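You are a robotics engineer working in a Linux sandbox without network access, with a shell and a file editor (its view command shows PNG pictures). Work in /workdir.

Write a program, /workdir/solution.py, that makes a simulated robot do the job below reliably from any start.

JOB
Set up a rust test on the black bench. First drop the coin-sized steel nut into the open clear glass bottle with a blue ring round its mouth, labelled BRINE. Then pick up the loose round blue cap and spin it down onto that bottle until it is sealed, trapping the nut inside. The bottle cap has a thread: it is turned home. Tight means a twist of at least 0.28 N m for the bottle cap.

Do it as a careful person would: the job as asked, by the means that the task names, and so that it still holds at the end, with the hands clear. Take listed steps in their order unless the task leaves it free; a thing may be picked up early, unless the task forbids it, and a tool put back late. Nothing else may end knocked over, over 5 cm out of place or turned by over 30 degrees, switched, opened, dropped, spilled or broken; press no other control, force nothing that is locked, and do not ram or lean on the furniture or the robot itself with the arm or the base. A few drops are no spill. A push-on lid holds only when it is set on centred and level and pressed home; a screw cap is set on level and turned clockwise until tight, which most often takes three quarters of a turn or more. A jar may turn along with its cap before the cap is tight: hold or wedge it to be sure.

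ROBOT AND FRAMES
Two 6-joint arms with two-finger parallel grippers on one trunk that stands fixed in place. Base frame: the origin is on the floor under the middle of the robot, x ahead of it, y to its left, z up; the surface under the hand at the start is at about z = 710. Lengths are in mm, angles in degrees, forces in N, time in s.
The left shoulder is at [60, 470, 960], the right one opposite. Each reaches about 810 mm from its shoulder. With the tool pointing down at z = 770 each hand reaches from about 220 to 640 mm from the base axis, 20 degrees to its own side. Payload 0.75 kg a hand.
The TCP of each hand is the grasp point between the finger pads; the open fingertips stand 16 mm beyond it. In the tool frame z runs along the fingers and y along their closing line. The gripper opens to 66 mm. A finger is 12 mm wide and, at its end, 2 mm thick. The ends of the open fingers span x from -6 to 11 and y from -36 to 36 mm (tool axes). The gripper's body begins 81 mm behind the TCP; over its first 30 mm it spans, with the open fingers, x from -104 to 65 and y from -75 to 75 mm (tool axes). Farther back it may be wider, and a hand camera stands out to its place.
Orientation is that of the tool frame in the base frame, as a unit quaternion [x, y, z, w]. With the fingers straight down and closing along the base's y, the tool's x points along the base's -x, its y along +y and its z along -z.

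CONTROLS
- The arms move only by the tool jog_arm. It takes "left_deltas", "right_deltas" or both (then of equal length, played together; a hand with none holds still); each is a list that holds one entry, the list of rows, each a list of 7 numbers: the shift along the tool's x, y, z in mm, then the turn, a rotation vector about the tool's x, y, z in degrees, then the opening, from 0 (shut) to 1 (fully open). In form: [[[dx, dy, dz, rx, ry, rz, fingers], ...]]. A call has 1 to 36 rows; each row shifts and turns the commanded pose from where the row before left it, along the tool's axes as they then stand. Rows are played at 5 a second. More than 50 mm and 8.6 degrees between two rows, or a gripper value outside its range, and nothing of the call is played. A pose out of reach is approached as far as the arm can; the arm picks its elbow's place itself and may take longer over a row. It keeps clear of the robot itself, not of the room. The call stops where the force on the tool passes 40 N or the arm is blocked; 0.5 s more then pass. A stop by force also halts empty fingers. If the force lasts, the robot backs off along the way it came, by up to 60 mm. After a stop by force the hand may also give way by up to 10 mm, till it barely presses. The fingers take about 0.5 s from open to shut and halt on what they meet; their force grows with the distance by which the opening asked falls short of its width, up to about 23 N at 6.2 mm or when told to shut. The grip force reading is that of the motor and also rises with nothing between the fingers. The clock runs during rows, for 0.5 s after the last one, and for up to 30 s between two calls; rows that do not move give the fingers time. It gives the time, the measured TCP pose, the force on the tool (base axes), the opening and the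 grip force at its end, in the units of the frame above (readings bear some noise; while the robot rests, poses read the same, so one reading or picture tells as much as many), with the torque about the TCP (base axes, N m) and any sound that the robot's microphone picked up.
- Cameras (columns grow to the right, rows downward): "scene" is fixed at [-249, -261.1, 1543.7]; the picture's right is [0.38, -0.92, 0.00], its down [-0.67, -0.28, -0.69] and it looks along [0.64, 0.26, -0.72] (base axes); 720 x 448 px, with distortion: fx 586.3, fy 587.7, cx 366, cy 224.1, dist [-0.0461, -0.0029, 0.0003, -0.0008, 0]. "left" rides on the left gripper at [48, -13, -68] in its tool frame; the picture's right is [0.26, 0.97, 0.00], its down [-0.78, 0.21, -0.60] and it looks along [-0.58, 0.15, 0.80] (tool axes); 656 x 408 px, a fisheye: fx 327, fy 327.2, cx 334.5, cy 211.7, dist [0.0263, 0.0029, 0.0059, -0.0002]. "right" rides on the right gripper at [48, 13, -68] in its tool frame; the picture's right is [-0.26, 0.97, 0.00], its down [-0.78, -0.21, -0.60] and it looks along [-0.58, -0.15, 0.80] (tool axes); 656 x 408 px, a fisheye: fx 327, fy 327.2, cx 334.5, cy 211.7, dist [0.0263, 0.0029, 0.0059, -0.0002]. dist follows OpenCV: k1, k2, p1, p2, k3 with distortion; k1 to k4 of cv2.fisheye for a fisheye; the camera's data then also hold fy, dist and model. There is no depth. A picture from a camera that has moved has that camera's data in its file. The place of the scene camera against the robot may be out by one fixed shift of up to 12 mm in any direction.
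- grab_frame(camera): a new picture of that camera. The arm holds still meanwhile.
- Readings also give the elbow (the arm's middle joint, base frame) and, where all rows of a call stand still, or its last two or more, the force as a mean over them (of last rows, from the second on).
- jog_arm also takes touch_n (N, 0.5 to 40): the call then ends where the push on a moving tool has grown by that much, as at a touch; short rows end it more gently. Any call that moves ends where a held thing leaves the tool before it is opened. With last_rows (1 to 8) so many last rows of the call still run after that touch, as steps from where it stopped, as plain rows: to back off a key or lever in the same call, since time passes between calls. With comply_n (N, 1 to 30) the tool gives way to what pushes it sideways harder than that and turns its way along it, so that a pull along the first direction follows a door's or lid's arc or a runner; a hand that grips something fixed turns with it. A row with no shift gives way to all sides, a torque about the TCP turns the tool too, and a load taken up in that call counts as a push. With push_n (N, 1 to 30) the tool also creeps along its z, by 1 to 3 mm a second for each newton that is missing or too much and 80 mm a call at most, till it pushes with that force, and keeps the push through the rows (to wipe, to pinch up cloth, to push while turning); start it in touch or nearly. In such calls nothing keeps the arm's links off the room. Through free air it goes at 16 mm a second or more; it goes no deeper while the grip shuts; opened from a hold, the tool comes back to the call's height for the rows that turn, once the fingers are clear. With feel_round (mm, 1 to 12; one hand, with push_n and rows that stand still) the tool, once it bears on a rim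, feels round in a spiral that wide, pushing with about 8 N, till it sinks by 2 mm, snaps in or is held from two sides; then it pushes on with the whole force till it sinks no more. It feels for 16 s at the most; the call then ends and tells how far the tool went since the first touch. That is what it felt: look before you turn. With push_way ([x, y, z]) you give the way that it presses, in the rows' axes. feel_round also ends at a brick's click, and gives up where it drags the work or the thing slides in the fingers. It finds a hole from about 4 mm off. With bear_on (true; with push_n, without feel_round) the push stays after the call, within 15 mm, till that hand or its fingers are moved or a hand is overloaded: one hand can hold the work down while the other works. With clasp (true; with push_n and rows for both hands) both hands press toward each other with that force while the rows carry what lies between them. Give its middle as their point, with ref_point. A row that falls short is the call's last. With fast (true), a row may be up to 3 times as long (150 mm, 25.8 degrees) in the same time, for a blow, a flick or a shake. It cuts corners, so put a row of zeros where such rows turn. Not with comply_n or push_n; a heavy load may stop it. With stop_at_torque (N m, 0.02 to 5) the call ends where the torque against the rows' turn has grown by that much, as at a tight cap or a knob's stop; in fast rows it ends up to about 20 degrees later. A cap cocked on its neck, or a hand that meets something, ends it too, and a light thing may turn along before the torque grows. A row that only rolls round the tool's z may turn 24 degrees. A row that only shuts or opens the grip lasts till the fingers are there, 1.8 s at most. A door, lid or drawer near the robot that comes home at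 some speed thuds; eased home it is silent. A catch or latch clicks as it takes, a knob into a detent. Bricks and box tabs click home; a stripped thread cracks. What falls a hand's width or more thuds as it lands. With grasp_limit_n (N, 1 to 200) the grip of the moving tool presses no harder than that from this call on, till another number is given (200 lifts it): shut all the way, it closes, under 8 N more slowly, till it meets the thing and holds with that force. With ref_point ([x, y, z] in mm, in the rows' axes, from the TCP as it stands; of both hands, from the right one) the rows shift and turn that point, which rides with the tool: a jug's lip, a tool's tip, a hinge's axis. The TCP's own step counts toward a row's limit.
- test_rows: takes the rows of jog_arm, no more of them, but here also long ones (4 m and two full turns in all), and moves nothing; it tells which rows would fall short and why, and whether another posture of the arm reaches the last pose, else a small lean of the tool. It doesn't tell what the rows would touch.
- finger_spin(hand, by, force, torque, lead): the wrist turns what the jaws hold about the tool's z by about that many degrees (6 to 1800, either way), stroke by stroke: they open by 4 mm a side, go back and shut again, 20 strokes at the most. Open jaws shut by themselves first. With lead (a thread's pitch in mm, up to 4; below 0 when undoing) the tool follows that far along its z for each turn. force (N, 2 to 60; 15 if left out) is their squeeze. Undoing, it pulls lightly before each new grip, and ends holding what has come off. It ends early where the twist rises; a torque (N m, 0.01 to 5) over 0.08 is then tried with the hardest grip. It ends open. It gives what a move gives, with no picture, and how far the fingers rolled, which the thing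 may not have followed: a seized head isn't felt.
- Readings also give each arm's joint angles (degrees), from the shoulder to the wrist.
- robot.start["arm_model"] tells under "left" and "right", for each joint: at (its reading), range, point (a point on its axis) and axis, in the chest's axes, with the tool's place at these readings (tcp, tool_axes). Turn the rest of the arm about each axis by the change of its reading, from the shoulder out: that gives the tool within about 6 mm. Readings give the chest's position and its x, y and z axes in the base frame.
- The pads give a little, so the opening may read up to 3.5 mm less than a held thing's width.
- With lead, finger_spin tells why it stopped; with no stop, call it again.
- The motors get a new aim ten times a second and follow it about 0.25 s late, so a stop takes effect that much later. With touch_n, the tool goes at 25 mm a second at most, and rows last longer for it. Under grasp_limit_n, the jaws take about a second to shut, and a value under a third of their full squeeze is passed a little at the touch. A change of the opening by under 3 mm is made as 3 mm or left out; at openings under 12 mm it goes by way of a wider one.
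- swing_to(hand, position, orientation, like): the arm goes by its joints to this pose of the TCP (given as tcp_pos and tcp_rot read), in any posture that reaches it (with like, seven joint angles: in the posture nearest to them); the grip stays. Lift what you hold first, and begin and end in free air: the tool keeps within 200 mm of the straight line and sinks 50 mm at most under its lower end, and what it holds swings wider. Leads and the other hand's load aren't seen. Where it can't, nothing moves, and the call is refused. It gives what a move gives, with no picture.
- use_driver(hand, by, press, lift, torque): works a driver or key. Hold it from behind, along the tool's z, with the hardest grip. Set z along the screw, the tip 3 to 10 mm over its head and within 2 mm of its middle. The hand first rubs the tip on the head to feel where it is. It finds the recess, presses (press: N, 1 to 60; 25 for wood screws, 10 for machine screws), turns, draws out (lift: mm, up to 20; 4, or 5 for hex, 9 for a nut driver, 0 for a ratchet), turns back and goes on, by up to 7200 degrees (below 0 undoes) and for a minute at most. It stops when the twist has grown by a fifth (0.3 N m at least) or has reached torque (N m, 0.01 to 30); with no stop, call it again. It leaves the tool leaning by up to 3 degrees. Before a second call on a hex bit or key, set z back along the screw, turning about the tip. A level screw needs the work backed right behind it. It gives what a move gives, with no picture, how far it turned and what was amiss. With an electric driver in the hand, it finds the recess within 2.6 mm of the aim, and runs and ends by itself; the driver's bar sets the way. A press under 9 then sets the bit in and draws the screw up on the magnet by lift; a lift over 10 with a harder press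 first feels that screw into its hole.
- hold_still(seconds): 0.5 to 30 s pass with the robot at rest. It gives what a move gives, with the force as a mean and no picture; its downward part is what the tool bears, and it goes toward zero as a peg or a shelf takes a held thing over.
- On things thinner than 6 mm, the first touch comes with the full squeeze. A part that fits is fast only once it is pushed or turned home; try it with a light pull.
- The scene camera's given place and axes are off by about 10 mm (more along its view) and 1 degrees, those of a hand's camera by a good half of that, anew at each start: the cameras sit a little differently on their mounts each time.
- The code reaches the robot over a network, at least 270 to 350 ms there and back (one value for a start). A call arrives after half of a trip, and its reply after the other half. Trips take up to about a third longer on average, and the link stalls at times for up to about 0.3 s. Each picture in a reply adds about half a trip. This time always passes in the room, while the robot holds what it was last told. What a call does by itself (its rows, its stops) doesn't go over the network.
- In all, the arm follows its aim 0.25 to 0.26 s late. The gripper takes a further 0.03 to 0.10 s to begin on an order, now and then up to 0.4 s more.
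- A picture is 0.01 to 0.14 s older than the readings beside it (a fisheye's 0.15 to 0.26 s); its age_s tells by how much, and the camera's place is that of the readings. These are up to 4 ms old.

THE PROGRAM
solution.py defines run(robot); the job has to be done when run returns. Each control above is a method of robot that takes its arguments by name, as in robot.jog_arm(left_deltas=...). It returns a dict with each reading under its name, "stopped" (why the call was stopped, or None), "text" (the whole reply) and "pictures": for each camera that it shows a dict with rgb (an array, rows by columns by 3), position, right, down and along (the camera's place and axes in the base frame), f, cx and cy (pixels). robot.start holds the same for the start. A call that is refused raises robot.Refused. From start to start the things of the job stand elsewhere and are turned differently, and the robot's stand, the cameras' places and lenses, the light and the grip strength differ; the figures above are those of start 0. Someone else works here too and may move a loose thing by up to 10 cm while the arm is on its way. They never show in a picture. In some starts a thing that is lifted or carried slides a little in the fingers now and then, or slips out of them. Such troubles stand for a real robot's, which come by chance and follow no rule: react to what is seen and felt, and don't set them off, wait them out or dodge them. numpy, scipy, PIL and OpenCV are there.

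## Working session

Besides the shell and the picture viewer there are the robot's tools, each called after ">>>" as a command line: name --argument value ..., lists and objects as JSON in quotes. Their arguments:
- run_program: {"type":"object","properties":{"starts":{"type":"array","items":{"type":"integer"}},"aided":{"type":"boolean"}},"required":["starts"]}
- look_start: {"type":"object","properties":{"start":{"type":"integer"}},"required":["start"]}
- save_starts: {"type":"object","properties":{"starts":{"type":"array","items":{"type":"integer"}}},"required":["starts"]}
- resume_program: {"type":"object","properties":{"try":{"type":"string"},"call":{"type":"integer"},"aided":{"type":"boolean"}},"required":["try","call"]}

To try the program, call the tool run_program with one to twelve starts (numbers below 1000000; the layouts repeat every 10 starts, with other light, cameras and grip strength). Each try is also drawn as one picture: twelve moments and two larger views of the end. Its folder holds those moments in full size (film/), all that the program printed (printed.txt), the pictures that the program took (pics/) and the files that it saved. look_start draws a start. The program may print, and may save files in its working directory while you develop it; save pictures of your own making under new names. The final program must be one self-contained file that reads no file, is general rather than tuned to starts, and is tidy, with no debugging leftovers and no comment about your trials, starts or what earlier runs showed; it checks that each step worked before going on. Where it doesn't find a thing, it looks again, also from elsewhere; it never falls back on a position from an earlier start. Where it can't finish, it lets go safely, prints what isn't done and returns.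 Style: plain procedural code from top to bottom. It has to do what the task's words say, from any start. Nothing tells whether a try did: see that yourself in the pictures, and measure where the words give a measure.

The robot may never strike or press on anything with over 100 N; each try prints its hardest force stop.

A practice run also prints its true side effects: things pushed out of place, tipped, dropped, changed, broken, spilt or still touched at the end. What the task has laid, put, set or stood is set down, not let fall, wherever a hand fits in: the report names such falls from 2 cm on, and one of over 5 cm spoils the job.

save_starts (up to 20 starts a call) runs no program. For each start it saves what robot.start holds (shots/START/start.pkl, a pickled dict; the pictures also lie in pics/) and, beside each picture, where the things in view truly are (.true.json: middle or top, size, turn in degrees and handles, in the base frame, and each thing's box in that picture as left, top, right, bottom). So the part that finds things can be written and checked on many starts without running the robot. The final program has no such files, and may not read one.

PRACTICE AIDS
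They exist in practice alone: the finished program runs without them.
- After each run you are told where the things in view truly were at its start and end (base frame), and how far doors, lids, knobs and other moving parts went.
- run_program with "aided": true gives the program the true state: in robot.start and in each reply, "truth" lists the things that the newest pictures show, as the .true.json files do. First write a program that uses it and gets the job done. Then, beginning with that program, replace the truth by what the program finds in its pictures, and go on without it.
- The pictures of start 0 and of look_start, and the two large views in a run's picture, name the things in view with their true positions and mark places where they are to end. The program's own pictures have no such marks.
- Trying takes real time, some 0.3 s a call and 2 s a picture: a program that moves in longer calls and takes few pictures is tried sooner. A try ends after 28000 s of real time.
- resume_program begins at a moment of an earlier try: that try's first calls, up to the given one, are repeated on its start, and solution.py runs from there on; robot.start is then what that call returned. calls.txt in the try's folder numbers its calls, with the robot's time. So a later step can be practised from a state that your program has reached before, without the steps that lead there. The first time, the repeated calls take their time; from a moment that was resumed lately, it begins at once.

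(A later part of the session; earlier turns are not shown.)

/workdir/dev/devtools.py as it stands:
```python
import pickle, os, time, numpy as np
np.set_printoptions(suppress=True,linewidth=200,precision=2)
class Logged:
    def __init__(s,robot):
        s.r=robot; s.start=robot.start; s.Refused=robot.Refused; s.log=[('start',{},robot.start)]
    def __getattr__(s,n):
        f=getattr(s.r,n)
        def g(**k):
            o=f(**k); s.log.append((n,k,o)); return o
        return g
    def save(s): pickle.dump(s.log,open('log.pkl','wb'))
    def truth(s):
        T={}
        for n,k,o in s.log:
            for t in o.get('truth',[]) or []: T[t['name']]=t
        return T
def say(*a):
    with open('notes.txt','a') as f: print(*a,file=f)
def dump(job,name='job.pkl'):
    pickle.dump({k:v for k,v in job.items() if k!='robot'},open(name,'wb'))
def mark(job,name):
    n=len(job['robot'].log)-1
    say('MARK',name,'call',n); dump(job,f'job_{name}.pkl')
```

View /workdir/pics/m0.png

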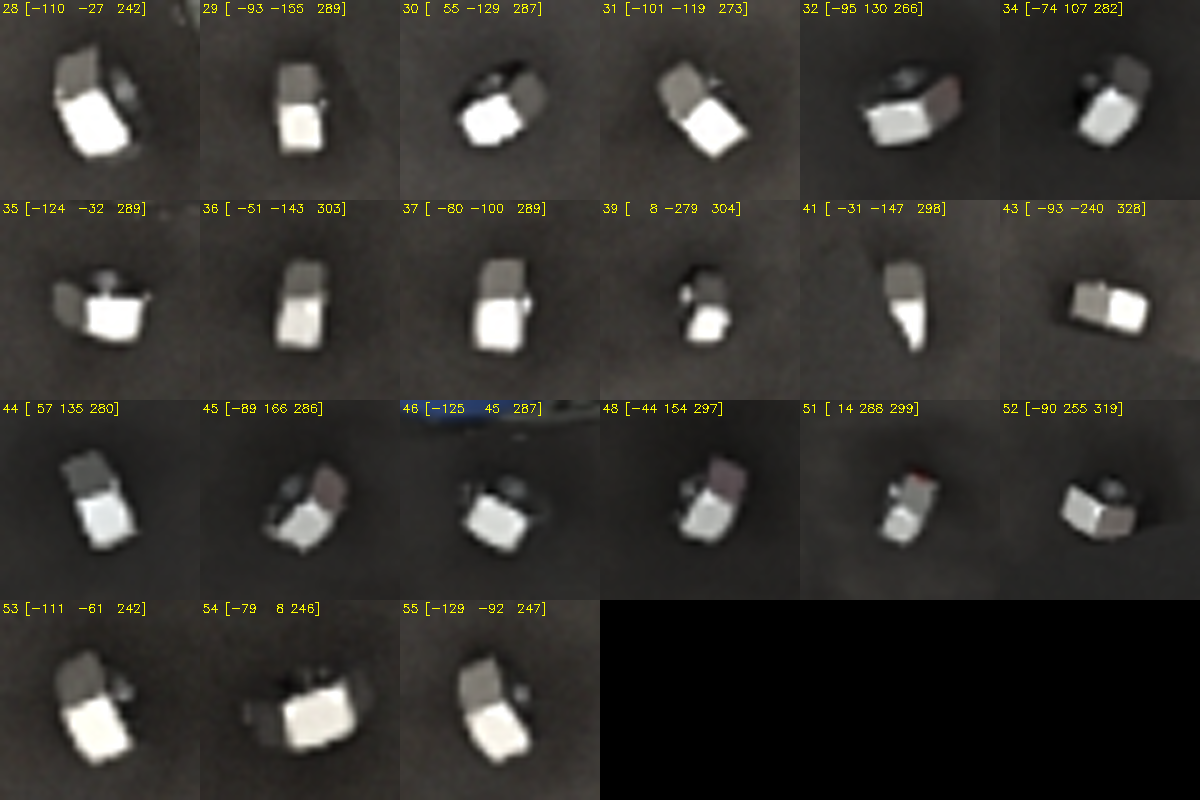

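```bash
cd /workdir; ls; ls dev runs; wc -l dev/p*.py dev/head.py; cat dev/p1_base.py
```

```text
dev
pics
runs
shots
solution.py
start0
dev:
__pycache__
clut.py
devtools.py
fitm.py
fitm2.py
head.py
lg.py
lib.py
lm.py
mont.py
p1_base.py
p2_see.py
p3_act.py
p3_old.py
slam.py
t1.py
t10.py
t11.py
t12.py
t13.py
t14.py
t15.py
t2.py
t3.py
t4.py
t5.py
t6.py
t7.py
t8.py
t9.py
vv.py

runs:
002_start0
003_start0
004_start0
004_start2
005_start0
006_start1
007_start1
008_start1
009_start1
010_start1
011_start1
012_start1
013_start1
014_start1
015_start4
016_start4
017_start4
018_start4
019_start4
020_start4
021_start1
021_start4
021_start8
  506 dev/p1_base.py
  233 dev/p2_see.py
  602 dev/p3_act.py
  129 dev/p3_old.py
   30 dev/head.py
 1500 total
"""Drop the steel nut into the BRINE bottle, then screw the blue cap down on it.

The arms' readings are some degrees off, so the program first measures each arm against the
bench with its hand camera. All places below are true places, in mm, in the frame so found.
"""
import cv2
import numpy as np
from scipy.optimize import least_squares
from scipy.spatial import cKDTree
from scipy.spatial.transform import Rotation

HANDS = ("left", "right")
BENCH = 710.0
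UP = np.array([0.0, 0.0, 1.0])
TIP = 16.0                       # the fingertips stand this far beyond the TCP
FULL_WIDTH = 66.0
WRIST = 200.0                    # from the wrist's middle to the TCP
EASY_STRETCH, LONGEST_STRETCH = 560.0, 592.0     # from the shoulder to the wrist
CLEAR_Z = 897.0                  # a TCP at this height passes over the glassware
NUT_WIDTH, NUT_HEIGHT = 16.0, 8.0
CAP_RADIUS, CAP_HEIGHT = 21.0, 16.0
RING_RADIUS, RING_Z = 21.0, BENCH + 124
BOTTLE_RADIUS, MOUTH_Z = 35.0, BENCH + 140
SEATED_Z = MOUTH_Z + 6.5         # the top of a cap that sits on the start of the thread
HOLD_Z = BENCH + 108             # here the bottle's shoulder fits between the fingers
STAND_X, STAND_Z = 180.0, 840.0  # the front edge of the plate that carries the arms
TIGHT, AIMED_TWIST = 0.42, 0.56  # N m as read: the 0.28 asked for, the wrist's own friction and a margin

JOINTS = [0, 1, 3, 4, 5, 6]      # the joints that move, among the seven readings
PLAY = np.array([0.05, 0.5, 0.22, 0, 0, 0])          # half of each joint's friction band, degrees
STIFFNESS = np.array([3.5, 3.5, 3, 1, 1, 1])         # N m for each degree that a joint is off its aim
RELUCTANCE = np.array([6, 3.5, 5, 0.3, 0.3, 0.1])    # the last millimetre is left to the wrist

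# An arm's errors: joint offsets (6), base shift (3), base tilt (2), camera shift (3) and turn (3).
ERROR_SPREAD = np.array([1.5, 1.5, 1.5, 4, 4, 4, 8, 8, 6, 0.4, 0.4, 6, 6, 8, 0.7, 0.7, 0.7])
VIEW_SPREAD = np.array([0.4, 0.4, 0.4, 0.08, 0.08, 0.08])

MAP_STEP = 1.25
MAP_X, MAP_Y = np.meshgrid(np.arange(130, 630, MAP_STEP), np.arange(-430, 430, MAP_STEP), indexing="ij")
MAP = np.dstack([MAP_X, MAP_Y, np.full_like(MAP_X, BENCH)]).astype(np.float32)


class Unfinished(Exception):
    """A step could not be done; the text says which."""


class Blocked(Unfinished):
    """An arm met something on its way and has backed off."""


# ---------------------------------------------------------------- geometry

def turn(degrees):
    return cv2.Rodrigues(np.radians(np.asarray(degrees, float)))[0]


def turn_of(rotation):
    return np.degrees(Rotation.from_matrix(rotation).as_rotvec())


def frame(place=(0, 0, 0), rotation=np.eye(3)):
    pose = np.eye(4)
    pose[:3, :3], pose[:3, 3] = rotation, place
    return pose


def shifted(pose, shift):
    return frame(pose[:3, 3] + shift, pose[:3, :3])


def carry(pose, points):
    return np.asarray(points) @ pose[:3, :3].T + pose[:3, 3]


def unit(vectors):
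    return vectors / np.linalg.norm(vectors, axis=-1, keepdims=True)


def cross_matrices(vectors):
    return np.cross(np.eye(3), vectors[:, None, :])


def pointing_down(yaw, pitch=0.0, roll=0.0):
    """Fingers down, the camera looking toward the heading yaw; pitch swings the tips back from it."""
    return turn([0, 0, yaw]) @ np.diag([-1.0, 1.0, -1.0]) @ turn([0, pitch, 0]) @ turn([roll, 0, 0])


# ---------------------------------------------------------------- the arms

def read_pose(reading, hand):
    return frame(reading[hand + "_tcp_pos"], Rotation.from_quat(reading[hand + "_tcp_rot"]).as_matrix())


def camera_pose(picture):
    axes = np.array([picture["right"], picture["down"], picture["along"]]).T
    return frame(picture["position"], Rotation.from_matrix(axes).as_matrix())


def describe_arm(start, hand):
    model = start["arm_model"][hand]
    chest = np.array(start["chest position"], float)
    points = np.array(model["point"])[JOINTS] + chest
    return {
        "hand": hand,
        "side": 1 if hand == "left" else -1,
        "at": np.array(model["at"])[JOINTS],
        "range": np.array(model["range"])[JOINTS],
        "points": points,
        "axes": unit(np.array(model["axis"])[JOINTS]),
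        "tool": frame(model["tcp"] + chest, Rotation.from_matrix(np.array(model["tool_axes"]).T).as_matrix()),
        "mount": np.linalg.inv(read_pose(start, hand)) @ camera_pose(start["pictures"][hand]),
        "errors": np.zeros(len(ERROR_SPREAD)),
        "slack": np.zeros(6),
        "grip": 1.0,
        "load": None,
        "pressing": 0.0,
        "q": np.array(model["at"])[JOINTS],
    }


def chain(arm, q):
    """The tool's pose, and each joint's axis and a point on it, at the joint angles q."""
    pose, axes, points = np.eye(4), [], []
    for axis, point, angle in zip(arm["axes"], arm["points"], q - arm["at"]):
        axes.append(pose[:3, :3] @ axis)
        points.append(carry(pose, point))
        rotation = turn(axis * angle)
        pose = pose @ frame(point - rotation @ point, rotation)
    return pose @ arm["tool"], np.array(axes), np.array(points)


def solve_joints(arm, pose, q):
    """The joint angles near q that put the tool at pose, or as near to it as they get."""
    q = q.copy()
    for _ in range(80):
        now, axes, points = chain(arm, q)
        miss = np.r_[pose[:3, 3] - now[:3, 3], WRIST * np.radians(turn_of(pose[:3, :3] @ now[:3, :3].T))]
        if np.linalg.norm(miss) < 0.005:
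            break
        slope = np.c_[np.cross(axes, now[:3, 3] - points), WRIST * axes].T
        step = np.degrees(np.linalg.solve(slope.T @ slope + 9 * np.eye(6), slope.T @ miss))
        q += step * min(1.0, 12 / np.abs(step).max())
    return q


def base_error(arm):
    rotation, shoulder = turn([*arm["errors"][9:11], 0]), arm["points"][1]
    return frame(shoulder - rotation @ shoulder + arm["errors"][6:9], rotation)


def true_tool(arm, q=None):
    return base_error(arm) @ chain(arm, (arm["q"] if q is None else q) + arm["errors"][:6])[0]


def true_mount(arm):
    return frame(arm["mount"][:3, 3] + arm["errors"][11:14], turn(arm["errors"][14:17]) @ arm["mount"][:3, :3])


def joints_for(arm, pose, near=None):
    """The joint readings at which the tool truly stands at pose."""
    offsets = arm["errors"][:6]
    q = solve_joints(arm, np.linalg.inv(base_error(arm)) @ pose, (arm["q"] if near is None else near) + offsets)
    return (q - offsets + 180) % 360 - 180


def stretch(arm, pose):
    """How far the wrist is from the shoulder with the tool at pose."""
    return np.linalg.norm(carry(pose, [0, 0, -WRIST]) - carry(base_error(arm), arm["points"][1]))


def call(job, control, **arguments):
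    """Use a control of the robot and take up its readings."""
    reading = job["reading"] = getattr(job["robot"], control)(**arguments)
    for hand in HANDS:
        arm = job[hand]
        arm["q"] = solve_joints(arm, read_pose(reading, hand), np.array(reading[hand + "_joint angles"])[JOINTS])
    return reading


def settle(job, arm):
    """Wait till the arm stands still."""
    for _ in range(10):
        before = true_tool(arm)
        call(job, "hold_still", seconds=0.6)
        if np.abs(carry(true_tool(arm), [0, 0, -100]) - carry(before, [0, 0, -100])).max() < 0.35:
            break


def rows_between(start, end, count, grip):
    """Rows that lead straight from one pose to another, easing in and out."""
    shift, spin = end[:3, 3] - start[:3, 3], turn_of(start[:3, :3].T @ end[:3, :3])
    rows, rotation = [], start[:3, :3]
    for share in np.diff((1 - np.cos(np.linspace(0, np.pi, count + 1))) / 2):
        rows.append([*(rotation.T @ shift * share).tolist(), *(spin * share).tolist(), grip])
        rotation = rotation @ turn(spin * share)
    return rows


def drive(job, arm, goal, count, **options):
    """One call toward the joint readings goal. The friction bands are taken up first, so all joints start together."""
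    q = arm["q"]
    slack = np.where(np.abs(goal - q) > 0.06, np.sign(goal - q) * PLAY, arm["slack"])
    aim, taut = chain(arm, q + arm["slack"])[0], chain(arm, q + slack)[0]
    rows = rows_between(aim, taut, 1 + int(np.abs(slack - arm["slack"]).max() / 1.5), arm["grip"])
    rows += rows_between(taut, chain(arm, goal + slack)[0], count, arm["grip"]) + [[0, 0, 0, 0, 0, 0, arm["grip"]]]
    stopped = call(job, "jog_arm", **{arm["hand"] + "_deltas": [rows]}, **options)["stopped"]
    moved, lag = arm["q"] - q, np.zeros(6) if stopped else goal + slack - arm["q"]
    arm["slack"] = np.where((np.abs(moved) > 0.5) & (not stopped), np.sign(moved) * PLAY, np.clip(lag, -PLAY, PLAY))
    arm["strain"] = lag - arm["slack"]
    return stopped


def step_to(job, arm, pose, speed, **options):
    """One call straight toward pose, at up to speed (mm/s); a long way is only begun."""
    now, roll = true_tool(arm), joints_for(arm, pose)[5] - arm["q"][5]
    if abs(roll) > 140:
        pose = pose @ frame(rotation=turn([0, 0, arm["side"] * (roll - np.sign(roll) * 120)]))
    shift, spin = pose[:3, 3] - now[:3, 3], turn_of(now[:3, :3].T @ pose[:3, :3])
    distance = np.linalg.norm(shift)
    count = max(7.9 * distance / speed, np.linalg.norm(spin) / 4.5, min(6, 1.5 * np.sqrt(distance)), 1)
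    share = min(1.0, 34 / count)
    goal = joints_for(arm, frame(now[:3, 3] + share * shift, now[:3, :3] @ turn(share * spin)))
    return drive(job, arm, goal, min(34, int(np.ceil(count))), **options)


def miss_of(arm, pose):
    """The shift (mm) and the turn (degrees) that still part the tool from pose."""
    now = true_tool(arm)
    return np.r_[pose[:3, 3] - now[:3, 3], turn_of(pose[:3, :3] @ now[:3, :3].T)]


def move(job, arm, pose, within=8.0, speed=90.0):
    """Take the tool straight to pose; a degree counts as two millimetres. An arm that is held up backs off."""
    weights, hitches, strain, free = np.array([1, 1, 1, 2, 2, 2]), 0, np.zeros(6), arm["q"]
    for _ in range(14):
        miss = np.linalg.norm(miss_of(arm, pose) * weights)
        if miss < within:
            return
        before, rising = arm["q"], miss_of(arm, pose)[2] > 0.7 * miss
        stopped = step_to(job, arm, pose, speed / (1 + hitches))
        short = np.linalg.norm(true_tool(arm, arm["q"] + arm["strain"])[:3, 3] - true_tool(arm)[:3, 3])
        strain = np.zeros(6) if stopped else strain + arm["strain"]
        if stopped or short > min(20.0, max(6.0, 0.7 * miss)):
            hitches += 3 if short > 20 and not rising else 1
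        else:
            hitches, strain, free = 0, np.zeros(6), before
        if hitches >= 3:
            arm["slack"] = arm["slack"] + strain
            way = free - arm["q"]
            drive(job, arm, arm["q"] + way * min(1.0, 4 / (np.abs(way).max() + 1e-6)), 10)
            raise Blocked("the %s arm was held up on its way" % arm["hand"])
    if np.linalg.norm(miss_of(arm, pose) * weights) > 2 * within + 4:
        raise Blocked("the %s arm did not get where it had to go" % arm["hand"])


def place(job, arm, pose, across=0.5, height=1.2, speed=40.0):
    """Take the tool to pose and trim till it is within the given bounds, if it can be."""
    move(job, arm, pose, 4.0, speed)
    weights = np.array([1, 1, 0.6, 1, 1, 0.3])
    for attempt in range(14):
        miss, ease = miss_of(arm, pose), 1 + attempt / 12
        if np.hypot(*miss[:2]) < across * ease and abs(miss[2]) < height * ease and np.hypot(*miss[3:5]) < 0.7 * ease:
            return
        tool, axes, points = chain(arm, arm["q"] + arm["errors"][:6])
        slope = weights[:, None] * np.c_[np.radians(np.cross(axes, tool[:3, 3] - points)), axes].T
        change = np.linalg.solve(slope.T @ slope + np.diag(RELUCTANCE ** 2), slope.T @ (weights * miss))
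        drive(job, arm, arm["q"] + 0.85 * change, 1)


def bear_down(job, arm, newtons):
    """Let a tool that rests on something press down on it so much harder (or less hard), without moving."""
    tool, axes, points = chain(arm, arm["q"])
    give = -newtons * np.cross(axes, tool[:3, 3] - points)[:, 2] / 1000 / STIFFNESS
    ends = (tool, chain(arm, arm["q"] + give * np.sign(newtons))[0])[::int(np.sign(newtons))]
    call(job, "jog_arm", **{arm["hand"] + "_deltas": [rows_between(*ends, 8, arm["grip"])]})
    arm["pressing"] += newtons


def swing(job, arm, goal):
    """Change the arm's posture: go by the joints to the joint readings goal."""
    pose = chain(arm, goal)[0]
    call(job, "swing_to", hand=arm["hand"], position=pose[:3, 3].tolist(), like=np.insert(goal, 2, 0).tolist(),
         orientation=Rotation.from_matrix(pose[:3, :3]).as_quat().tolist())
    arm["slack"] = np.clip(goal - arm["q"], -PLAY, PLAY)


def set_grip(job, arm, width, **options):
    """Open or shut the fingers toward a width; gives the width they then have."""
    arm["grip"] = float(np.clip(width / FULL_WIDTH, 0, 1))
    rows = [[0, 0, 0, 0, 0, 0, arm["grip"]]] * 4
    return call(job, "jog_arm", **{arm["hand"] + "_deltas": [rows]}, **options)[arm["hand"] + "_gripper_width"]


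# ---------------------------------------------------------------- the hand cameras

def to_pixels(picture, points):
    """Where points, given in the camera's axes, lie in the fisheye picture."""
    across = np.hypot(points[..., 0], points[..., 1]) + 1e-9
    angle = np.arctan2(across, points[..., 2])
    scale = angle * np.polyval([*picture["dist"][::-1], 1], angle ** 2) / across
    return np.stack([picture["cx"] + picture["f"] * scale * points[..., 0],
                     picture["cy"] + picture["fy"] * scale * points[..., 1]], -1)


def to_rays(picture, pixels):
    """The lines of sight of pixels, in the camera's axes."""
    x, y = (pixels[..., 0] - picture["cx"]) / picture["f"], (pixels[..., 1] - picture["cy"]) / picture["fy"]
    angle = bent = np.hypot(x, y) + 1e-9
    for _ in range(8):
        angle = bent / np.polyval([*picture["dist"][::-1], 1], angle ** 2)
    return np.stack([np.sin(angle) * x / bent, np.sin(angle) * y / bent, np.cos(angle)], -1)


def view_pose(job, view):
    """Where the camera truly was for a view."""
    arm = job[view["hand"]]
    pose = true_tool(arm, view["q"]) @ true_mount(arm)
    return frame(pose[:3, 3] + view["nudge"][:3], turn(view["nudge"][3:]) @ pose[:3, :3])


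def on_level(pose, rays, z):
    """Where lines of sight from a camera at pose meet the level z."""
    ways = rays @ pose[:3, :3].T
    return pose[:3, 3] + ways * ((z - pose[2, 3]) / np.minimum(ways[..., 2], -1e-3))[..., None]


def unhidden(job, view, margin):
    """A mask of the picture's pixels that the hand's own fingers do not cover."""
    mask = np.ones(view["rgb"].shape[:2], np.uint8)
    to_camera = np.linalg.inv(true_mount(job[view["hand"]]))
    sections = [(TIP, -6, 6, 2.5), (-35, -17, 17, 20), (-55, -22, 22, 36), (-85, -26, 26, 42)]
    for side in (1, -1):
        corners = [[[x, side * (view["width"] / 2 + y), z] for x in (back, front) for y in (0, thick)]
                   for z, back, front, thick in sections]
        for near, far in zip(corners, corners[1:]):
            pixels = to_pixels(view, carry(to_camera, near + far))
            cv2.fillConvexPoly(mask, cv2.convexHull(pixels.round().astype(np.int32)), 0)
    return cv2.erode(mask, np.ones((2 * margin + 1, 2 * margin + 1), np.uint8))


def take_view(job, arm):
    settle(job, arm)
    picture = job["robot"].grab_frame(camera=arm["hand"])["pictures"][arm["hand"]]
    return dict(picture, hand=arm["hand"], q=arm["q"], nudge=np.zeros(6),
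                width=job["reading"][arm["hand"] + "_gripper_width"])


# ---------------------------------------------------------------- measuring the arms against the bench

def map_bench(job, view):
    """Lay the view flat on the bench and bring out the mottling of the bare bench top."""
    pose = view["mapped_from"] = view_pose(job, view)
    height = pose[2, 3] - BENCH
    light = np.log(view["rgb"].astype(np.float32).mean(2) + 8)
    smooth, free = cv2.GaussianBlur(light, (0, 0), 1.5), unhidden(job, view, 12)
    pixels = to_pixels(view, (MAP - pose[:3, 3]) @ pose[:3, :3]).astype(np.float32)
    near = np.linalg.norm(MAP[..., :2] - pose[:2, 3], axis=-1) < 1.5 * height
    near &= cv2.remap(free, pixels, None, cv2.INTER_NEAREST) > 0
    level = np.percentile(cv2.remap(smooth, pixels, None, cv2.INTER_NEAREST)[near], 35) if near.any() else 0
    bare = cv2.erode((np.abs(smooth - level) < 0.58).astype(np.uint8), np.ones((7, 7), np.uint8))
    mask = (near & (cv2.remap(bare, pixels, None, cv2.INTER_NEAREST) > 0)).astype(np.float32)
    blurred = cv2.GaussianBlur(light, (0, 0), float(np.clip(0.5 * MAP_STEP * view["f"] / height, 0.3, 2)))
    flat = cv2.remap(blurred, pixels, None, cv2.INTER_LINEAR) * mask
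    fine, coarse = (cv2.GaussianBlur(flat, (0, 0), s) / (cv2.GaussianBlur(mask, (0, 0), s) + 1e-4) for s in (1.2, 6))
    view["map"] = np.clip(128 + 700 * (fine - coarse) * mask, 0, 255).astype(np.uint8)
    view["bare"] = mask.astype(np.uint8)


def map_rays(view, spots):
    pose = view["mapped_from"]
    places = MAP[0, 0] + np.c_[spots[:, 1], spots[:, 0], np.zeros(len(spots))] * MAP_STEP
    return unit((places - pose[:3, 3]) @ pose[:3, :3])


def match_roughly(first, second):
    """Spots of the bench that two maps share, however far the maps are out of register."""
    for view in (first, second):
        if "features" not in view:
            inner = cv2.erode(view["bare"], np.ones((7, 7), np.uint8))
            spots, codes = cv2.SIFT_create(1500, contrastThreshold=0.02).detectAndCompute(view["map"], inner)
            view["features"] = np.array([spot.pt for spot in spots], np.float32), codes
    (spots_a, codes_a), (spots_b, codes_b) = first["features"], second["features"]
    if min(len(spots_a), len(spots_b)) < 20:
        return None
    pairs = [a for a, b in cv2.BFMatcher().knnMatch(codes_a, codes_b, k=2) if a.distance < 0.85 * b.distance]
    a, b = spots_a[[pair.queryIdx for pair in pairs]], spots_b[[pair.trainIdx for pair in pairs]]
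    close = np.linalg.norm(a - b, axis=1) * MAP_STEP < 100
    if close.sum() < 12:
        return None
    fitting = cv2.findHomography(a[close], b[close], cv2.RANSAC, 2.0)[1].ravel() > 0
    return (a[close][fitting], b[close][fitting]) if fitting.sum() >= 12 else None


def match_closely(first, second):
    """Spots of the bench that two maps share, to a fraction of a millimetre."""
    shared = cv2.blur((first["bare"] & second["bare"]).astype(np.float32), (25, 25))
    a = np.argwhere(shared[::14, ::14] > 0.9)[:, ::-1].astype(np.float32) * 14
    if len(a) < 10:
        return None
    b, tracked, _ = cv2.calcOpticalFlowPyrLK(first["map"], second["map"], a, None, winSize=(25, 25), maxLevel=1)
    alike = np.array([
        found and cv2.matchTemplate(cv2.getRectSubPix(first["map"], (25, 25), here),
                                    cv2.getRectSubPix(second["map"], (25, 25), there),
                                    cv2.TM_CCOEFF_NORMED)[0, 0] > 0.62
        for here, there, found in zip(a.tolist(), b.tolist(), tracked.ravel() > 0)], bool)
    return (a[alike], b[alike]) if alike.sum() >= 10 else None


def link_views(job, index, matcher, count):
    """Match a view with the earlier ones that overlap it most."""
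    views = job["views"]
    overlaps = [np.count_nonzero(views[index]["bare"] & other["bare"]) for other in views[:index]]
    for other in np.argsort(overlaps)[::-1][:count]:
        spots = matcher(views[index], views[other])
        if spots is not None:
            job["links"].append((index, other, map_rays(views[index], spots[0]), map_rays(views[other], spots[1])))


def camera_slopes(job, view, pose):
    """How a view's camera shifts (mm) and turns (radians) with each of its arm's errors."""
    arm = job[view["hand"]]
    base = base_error(arm)
    tool, axes, points = chain(arm, view["q"] + arm["errors"][:6])
    tool_axes, place = (base @ tool)[:3, :3].T, pose[:3, 3]
    axes = np.r_[axes @ base[:3, :3].T, np.eye(3)[:2], tool_axes]
    pivots = np.r_[carry(base, points[[0, 1, 2, 3, 4, 5, 1, 1]]), [place] * 3]
    turns = np.radians(np.c_[np.cross(axes, place - pivots), axes])
    return np.r_[turns[:6], np.eye(6)[:3], turns[6:8], np.c_[tool_axes, np.zeros((3, 3))], turns[8:]].T


def fit_arms(job, rounds, slackness=1.0):
    """Fit both arms' errors so that all views agree on one level bench top."""
    views, size, noise = job["views"], len(ERROR_SPREAD), 0.003
    own = np.diag([1, 1, 1, *np.radians([1, 1, 1])])
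    for round_ in range(rounds):
        poses = [view_pose(job, view) for view in views]
        slopes = np.zeros((len(views), 6, 2 * size + 6 * len(views)))
        for i, view in enumerate(views):
            first = size * HANDS.index(view["hand"])
            slopes[i, :, first:first + size] = camera_slopes(job, view, poses[i])
            slopes[i, :, 2 * size + 6 * i:2 * size + 6 * i + 6] = own
        values = np.concatenate([job[hand]["errors"] for hand in HANDS] + [view["nudge"] for view in views])
        trust = np.concatenate([ERROR_SPREAD ** -2.0] * 2 + [
            VIEW_SPREAD ** -2.0 / (1 + np.sum((view["nudge"] / VIEW_SPREAD) ** 2) / 30) for view in views])
        normal, pull = np.diag(trust), trust * values
        cutoff = noise * max(1.0, slackness * 0.5 ** round_)
        for i, j, rays_i, rays_j in job["links"]:
            spots = on_level(poses[i], rays_i, BENCH)
            ways, sights = spots - poses[i][:3, 3], spots - poses[j][:3, 3]
            lengths = np.linalg.norm(sights, axis=1)[:, None]
            sights, seen = sights / lengths, rays_j @ poses[j][:3, :3].T
            across = (np.eye(3) - sights[:, :, None] * sights[:, None, :]) / lengths[:, None]
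            along = across @ (np.eye(3) - (ways / ways[:, 2:])[:, :, None] * UP)
            slope = np.concatenate([along, -along @ cross_matrices(ways), -across, cross_matrices(seen)], 2)
            weights = noise ** -2 / (1 + np.sum((sights - seen) ** 2, 1) / cutoff ** 2)
            weighted = (slope * weights[:, None, None]).reshape(-1, 12).T
            both = np.r_[slopes[i], slopes[j]]
            normal += both.T @ (weighted @ slope.reshape(-1, 12)) @ both
            pull += both.T @ (weighted @ (sights - seen).ravel())
        values -= np.linalg.solve(normal, pull)
        for hand, errors in zip(HANDS, values[:2 * size].reshape(2, size)):
            job[hand]["errors"] = errors
        for view, nudge in zip(views, values[2 * size:].reshape(-1, 6)):
            view["nudge"] = nudge


def parking(arm):
    return frame([300, 300 * arm["side"], 1010], pointing_down(0))


def outlooks(arm):
    """Poses high over the bench from which the hand's camera sees all of it, in many postures."""
    side = arm["side"]
    return [frame([x, side * y, z], pointing_down(side * yaw, pitch, side * roll)) for x, y, z, yaw, pitch, roll in (
        (310, 260, 970, 0, 18, 0), (400, 250, 955, -90, 10, 0), (300, 130, 950, 0, 20, 0), (310, 110, 950, 60, 0, 0),
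        (290, 50, 945, 0, 5, 0), (330, 90, 950, -45, -20, 0), (330, 130, 955, -70, 0, -20),
        (340, 130, 950, -90, 22, 0), (380, 40, 950, -90, -25, 0), (330, 110, 955, -100, 0, 20),
        (400, 100, 945, -150, 0, 0), (310, 60, 945, -90, 0, 0))]


def measure_arms(job):
    """Picture the bench from many postures of each arm and fit the arms' errors."""
    for hand in HANDS:
        move(job, job[hand], parking(job[hand]), within=25)
    for hand in HANDS:
        arm = job[hand]
        for pose in outlooks(arm):
            move(job, arm, pose, within=25)
            job["views"].append(take_view(job, arm))
        move(job, arm, parking(arm), within=25)
    for matcher, slackness in ((match_roughly, 30), (match_closely, 4), (match_closely, 1)):
        job["links"] = []
        for index, view in enumerate(job["views"]):
            map_bench(job, view)
            link_views(job, index, matcher, 8)
        fit_arms(job, 10, slackness)


def look(job, arm):
    """Take a view, and refine the arm's measure with the bench that it shows."""
    view = take_view(job, arm)
    map_bench(job, view)
    job["views"].append(view)
    link_views(job, len(job["views"]) - 1, match_closely, 6)
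    fit_arms(job, 5, 4)
    return view
```

```bash
cd /workdir; cat dev/p2_see.py
```

```text
# ---------------------------------------------------------------- finding the things

def blue_mask(view):
    """The strongly blue pixels, with the camera's colour cast taken out."""
    if "blue" not in view:
        rgb = cv2.GaussianBlur(view["rgb"].astype(np.float32), (0, 0), 0.7)
        grey = np.median(rgb[::4, ::4].reshape(-1, 3), axis=0) + 2
        red, _, blue = np.moveaxis(rgb * grey.mean() / grey, 2, 0)
        view["blue"] = ((blue - red) / (blue + red + 30) > 0.2).astype(np.uint8)
    return view["blue"]


def blue_contours(job, view, mode):
    """The contours of the larger blue patches, and a mask of where they are true edges and not cut off."""
    free = unhidden(job, view, 3)
    free[:2], free[-2:], free[:, :2], free[:, -2:] = 0, 0, 0, 0
    contours = cv2.findContours(blue_mask(view), mode, cv2.CHAIN_APPROX_NONE)[0]
    return [contour[:, 0] for contour in contours if len(contour) >= 50], free


def blue_outlines(job, view):
    """The lines of sight along the outer edge of each blue patch, and how much of the patch is hollow."""
    contours, free = blue_contours(job, view, cv2.RETR_EXTERNAL)
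    for contour in contours:
        hull = cv2.fillConvexPoly(np.zeros_like(free), cv2.convexHull(contour), 1)
        edge = contour[(free > cv2.erode(hull, np.ones((5, 5), np.uint8)))[contour[:, 1], contour[:, 0]]]
        if len(edge) >= 40:
            yield to_rays(view, edge), 1 - blue_mask(view)[hull > 0].mean()


def blue_edges(job, view):
    """The lines of sight along all edges of all blue patches."""
    contours, free = blue_contours(job, view, cv2.RETR_LIST)
    edge = np.concatenate([np.zeros((0, 2), int), *contours])
    return to_rays(view, edge[free[edge[:, 1], edge[:, 0]] > 0])


def passing(camera, rays, shape):
    """Where lines of sight pass closest to the axis of a short cylinder, in the cylinder's own axes.

    A shape is the middle of its top (x, y, z), its tilt (about x and y), its radius and its height.
    """
    local = np.linalg.inv(frame(shape[:3], turn([*shape[3:5], 0]))) @ camera
    top, foot = (on_level(local, rays, z)[:, :2] for z in (0, -shape[6]))
    span = foot - top
    share = np.clip(-np.sum(top * span, 1) / (np.sum(span ** 2, 1) + 1e-9), 0, 1)
    return top + share[:, None] * span


def fit_round(camera, rays, guess, spread):
    """Fit a short cylinder to an outline. Gives its shape and the share of its round that the outline bears out."""
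    guess, spread = np.array(guess, float), np.array(spread, float)
    pixel = np.linalg.norm(camera[:3, 3] - guess[:3]) / 327

    def gaps(shape):
        return (np.linalg.norm(passing(camera, rays, shape), axis=1) - shape[5]) / pixel - 0.5

    def misfit(shape, scale):
        gap = gaps(shape)
        return np.r_[np.sign(gap) * scale / 2 * np.sqrt(np.log1p((gap / scale) ** 2)), (shape - guess) / spread]

    shape = guess
    for scale in (8, 1.5):
        shape = least_squares(misfit, shape, args=(scale,), x_scale=np.minimum(spread, 3), max_nfev=25).x
    fitting = np.abs(gaps(shape)) < 1.3 + 0.4 / pixel
    spots = passing(camera, rays[fitting], shape)
    sectors = np.unique(np.floor(np.arctan2(spots[:, 1], spots[:, 0]) * 12 / np.pi))
    return shape, len(sectors) / 24 * min(1.0, fitting.mean() / 0.7)


def find_round(job, view, z, radius, height, hollow):
    """The level blue discs (or rings) of this size whose top is at z: shapes and scores."""
    camera, found = view_pose(job, view), []
    for rays, emptiness in blue_outlines(job, view):
        spots = on_level(camera, rays, z - height / 2)[:, :2]
        middle, span = (spots.min(0) + spots.max(0)) / 2, np.ptp(spots, axis=0).max()
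        if (emptiness > 0.35) != hollow or not 1.2 * radius < span < 4.5 * radius:
            continue
        shape, score = fit_round(camera, rays, [*middle, z, 0, 0, radius, height],
                                 [50, 50, 0.03, 0.02, 0.02, 0.2, height / 10])
        if score > 0.6 and abs(shape[5] - radius) < 1.5:
            found.append((shape, score))
    return found


def find_caps(job, view):
    return find_round(job, view, BENCH + CAP_HEIGHT, CAP_RADIUS, CAP_HEIGHT - 2, False)


def find_rings(job, view):
    return find_round(job, view, RING_Z + 0.75, RING_RADIUS, 1.5, True)


def find_seated_caps(job, view):
    return find_round(job, view, SEATED_Z, CAP_RADIUS, SEATED_Z - RING_Z - 2, False)


def from_ring(job, view, rays):
    """How far from the ring's middle lines of sight pass its level."""
    return np.linalg.norm(on_level(view_pose(job, view), rays, RING_Z)[:, :2] - job["bottle"][:2], axis=1)


def from_held_cap(job, arm, rays):
    """How far from the axis of the held cap lines of sight pass it."""
    camera = np.linalg.inv(arm["seat"]) @ true_mount(arm)
    return np.linalg.norm(passing(camera, rays, np.r_[np.zeros(5), job["cap"][5:]]), axis=1)


def follow_cap(job, view, spread):
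    """Note how the cap sits between the fingers now, as the pose of its top in the tool's axes. Tells if it is seen."""
    arm, rays = job[view["hand"]], blue_edges(job, view)
    rays = rays[from_held_cap(job, arm, rays) < CAP_RADIUS + 8]
    if view_pose(job, view)[2, 3] > MOUTH_Z:
        rays = rays[np.abs(from_ring(job, view, rays) - RING_RADIUS + 3) > 5.5]
    if len(rays) < 100:
        return False
    camera = np.linalg.inv(arm["seat"]) @ true_mount(arm)
    shape, score = fit_round(camera, rays, np.r_[np.zeros(5), job["cap"][5:]], spread)
    say('   held',shape,score,len(rays))
    if score > 0.3:
        arm["seat"], job["cap"][5:] = arm["seat"] @ frame(shape[:3], turn([*shape[3:5], 0])), shape[5:]
    return score > 0.3


def see_ring(job, view):
    """The ring near its last place, where the fingers and what they hold may hide much of it, or None."""
    arm, whole = job[view["hand"]], nearest(find_rings(job, view), job["bottle"], 150)
    if whole is not None:
        return whole
    rays = np.concatenate([np.zeros((0, 3))] + [rays for rays, _ in blue_outlines(job, view)])
    rays = rays[from_ring(job, view, rays) < RING_RADIUS + 8]
    if arm["load"] == "cap":
        rays = rays[from_held_cap(job, arm, rays) > CAP_RADIUS + 1]
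    if len(rays) < 50:
        return None
    shape, score = fit_round(view_pose(job, view), rays, job["bottle"], [10, 10, 0.03, 0.02, 0.02, 0.03, 0.03])
    return shape if score > 0.2 else None


def flatten(view, camera, image, middle, z, reach, step):
    """The picture laid flat on the level z, in a square round middle."""
    offsets = np.arange(-reach, reach + step / 2, step)
    x, y = np.meshgrid(middle[0] + offsets, middle[1] + offsets, indexing="ij")
    pixels = to_pixels(view, (np.dstack([x, y, np.full_like(x, z)]) - camera[:3, 3]) @ camera[:3, :3])
    return cv2.remap(image, pixels.astype(np.float32), None, cv2.INTER_LINEAR), offsets


def find_nuts(job, view):
    """The small bright six-sided things with a dark hole that lie alone on the bench: (x, y, z, heading) and scores."""
    camera, top, found = view_pose(job, view), BENCH + NUT_HEIGHT, []
    grey = view["rgb"].min(2).astype(np.float32)
    smooth = cv2.GaussianBlur(grey, (0, 0), 0.8)
    ground = cv2.medianBlur(smooth.astype(np.uint8), 101).astype(np.float32)
    ground = np.minimum(ground, np.percentile(smooth, 60))
    count, _, boxes, middles = cv2.connectedComponentsWithStats((smooth > 1.6 * ground + 25).astype(np.uint8))
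    for box, middle in zip(boxes[1:], middles[1:]):
        spot = on_level(camera, to_rays(view, middle), top)
        size = max(box[2:4]) * np.linalg.norm(spot - camera[:3, 3]) / view["f"]
        if box[4] < 25 or not 10 < size < 34 or np.linalg.norm(spot[:2] - camera[:2, 3]) > 1.7 * (camera[2, 3] - top):
            continue
        flat, offsets = flatten(view, camera, grey, spot, top, 22, 0.4)
        x, y = np.meshgrid(offsets, offsets, indexing="ij")
        away = np.hypot(x, y)
        dark, bright = np.median(flat[(away > 14) & (away < 20)]), np.percentile(flat[away < 9], 75)
        lit = ((flat > (dark + bright) / 2) & (away < 15)).astype(np.uint8)
        if bright < 1.6 * dark + 25 or lit.sum() < 100:
            continue
        body = cv2.fillConvexPoly(np.zeros_like(lit), cv2.convexHull(cv2.findNonZero(lit)), 1) > 0
        centre = np.array([x[body].mean(), y[body].mean()])
        around = (x - centre[0]) + 1j * (y - centre[1])
        model = (np.abs(around) < 8.5) & (np.abs(around) > 4.3)
        score = np.corrcoef(flat[away < 18], model[away < 18])[0, 1]
        hole = flat[np.abs(around) < 3].mean()
        if score > 0.68 and 150 < body.sum() * 0.16 < 340 and hole < dark + 0.6 * (bright - dark):
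            corners = np.degrees(np.angle(np.sum(around[body] ** 6))) / 6
            found.append((np.r_[spot[:2] + centre, top, corners], score))
    return found


def sunken_nut(job, view):
    """Whether the view shows the nut lying on the bottle's bottom."""
    flat, offsets = flatten(view, view_pose(job, view), view["rgb"].min(2).astype(np.float32), job["bottle"],
                            BENCH + 4 + NUT_HEIGHT, 40, 0.4)
    away = np.hypot(*np.meshgrid(*[np.arange(-12, 12.1, 0.4)] * 2))
    scores = cv2.matchTemplate(flat, ((away < 8.7) & (away > 4.3)).astype(np.float32), cv2.TM_CCOEFF_NORMED)
    say('  sunken',scores.max())
    return scores.max() > 0.65


def map_clutter(job):
    """Mark where other things than those of the job are. What most views agree on lies or stands there."""
    layers, coarse = [], MAP[::4, ::4]
    bottle = np.array([*job["bottle"][:2], RING_Z, 0, 0, BOTTLE_RADIUS, RING_Z - BENCH])
    for view in job["views"]:
        pose = view_pose(job, view)
        pixels = to_pixels(view, (coarse - pose[:3, 3]) @ pose[:3, :3]).astype(np.float32)
        light = cv2.GaussianBlur(np.log(view["rgb"].astype(np.float32).mean(2) + 8), (0, 0), 1.5)
        flat, bare = cv2.remap(light, pixels, None, cv2.INTER_LINEAR), view["bare"][::4, ::4] > 0
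        hidden = cv2.remap(unhidden(job, view, 12), pixels, None, cv2.INTER_NEAREST) == 0
        hidden |= np.linalg.norm(coarse[..., :2] - pose[:2, 3], axis=-1) > 1.5 * (pose[2, 3] - BENCH)
        rays = ((coarse - pose[:3, 3]) @ pose[:3, :3]).reshape(-1, 3)
        behind = np.linalg.norm(passing(pose, rays, bottle), axis=1) < BOTTLE_RADIUS + 3
        hidden |= behind.reshape(hidden.shape)
        if bare.any():
            layers.append(np.ma.array(flat - np.median(flat[bare]), mask=hidden))
    taken = (np.ma.median(np.ma.array(layers), axis=0).filled(1.0) > 0.36).astype(np.uint8)
    for name, reach in (("bottle", 60), ("nut", 20), ("cap", 35)):
        taken[np.linalg.norm(coarse[..., :2] - job[name][:2], axis=-1) < reach] = 0
    taken[coarse[..., 0] < STAND_X + 20] = 0
    _, patches, boxes, _ = cv2.connectedComponentsWithStats(cv2.morphologyEx(taken, cv2.MORPH_OPEN, np.ones((2, 2))))
    job["clutter"] = cKDTree(coarse[(patches > 0) & (boxes[patches, 4] >= 30)][:, :2])


def agreed(job, views, finder, least):
    """The place within reach that most views show for a thing, if at least so many do."""
    found = [shape for view in views for shape, _ in finder(job, view)
             if 170 < shape[0] < 620 and abs(shape[1]) < 450]
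    if not found:
        return None
    found = np.array(found)
    together = np.linalg.norm(found[:, None, :2] - found[None, :, :2], axis=2) < 7
    best = together[np.argmax(together.sum(1))]
    if best.sum() < least:
        return None
    return np.r_[np.median(found[best, :2], axis=0), found[best][-1, 2:]]


def nearest(found, place, reach):
    """Of the things found in a view, the one nearest to place, if it lies within reach of it."""
    near = [shape for shape, _ in found if np.linalg.norm(shape[:2] - place[:2]) < reach]
    return min(near, key=lambda shape: np.linalg.norm(shape[:2] - place[:2])) if near else None
```

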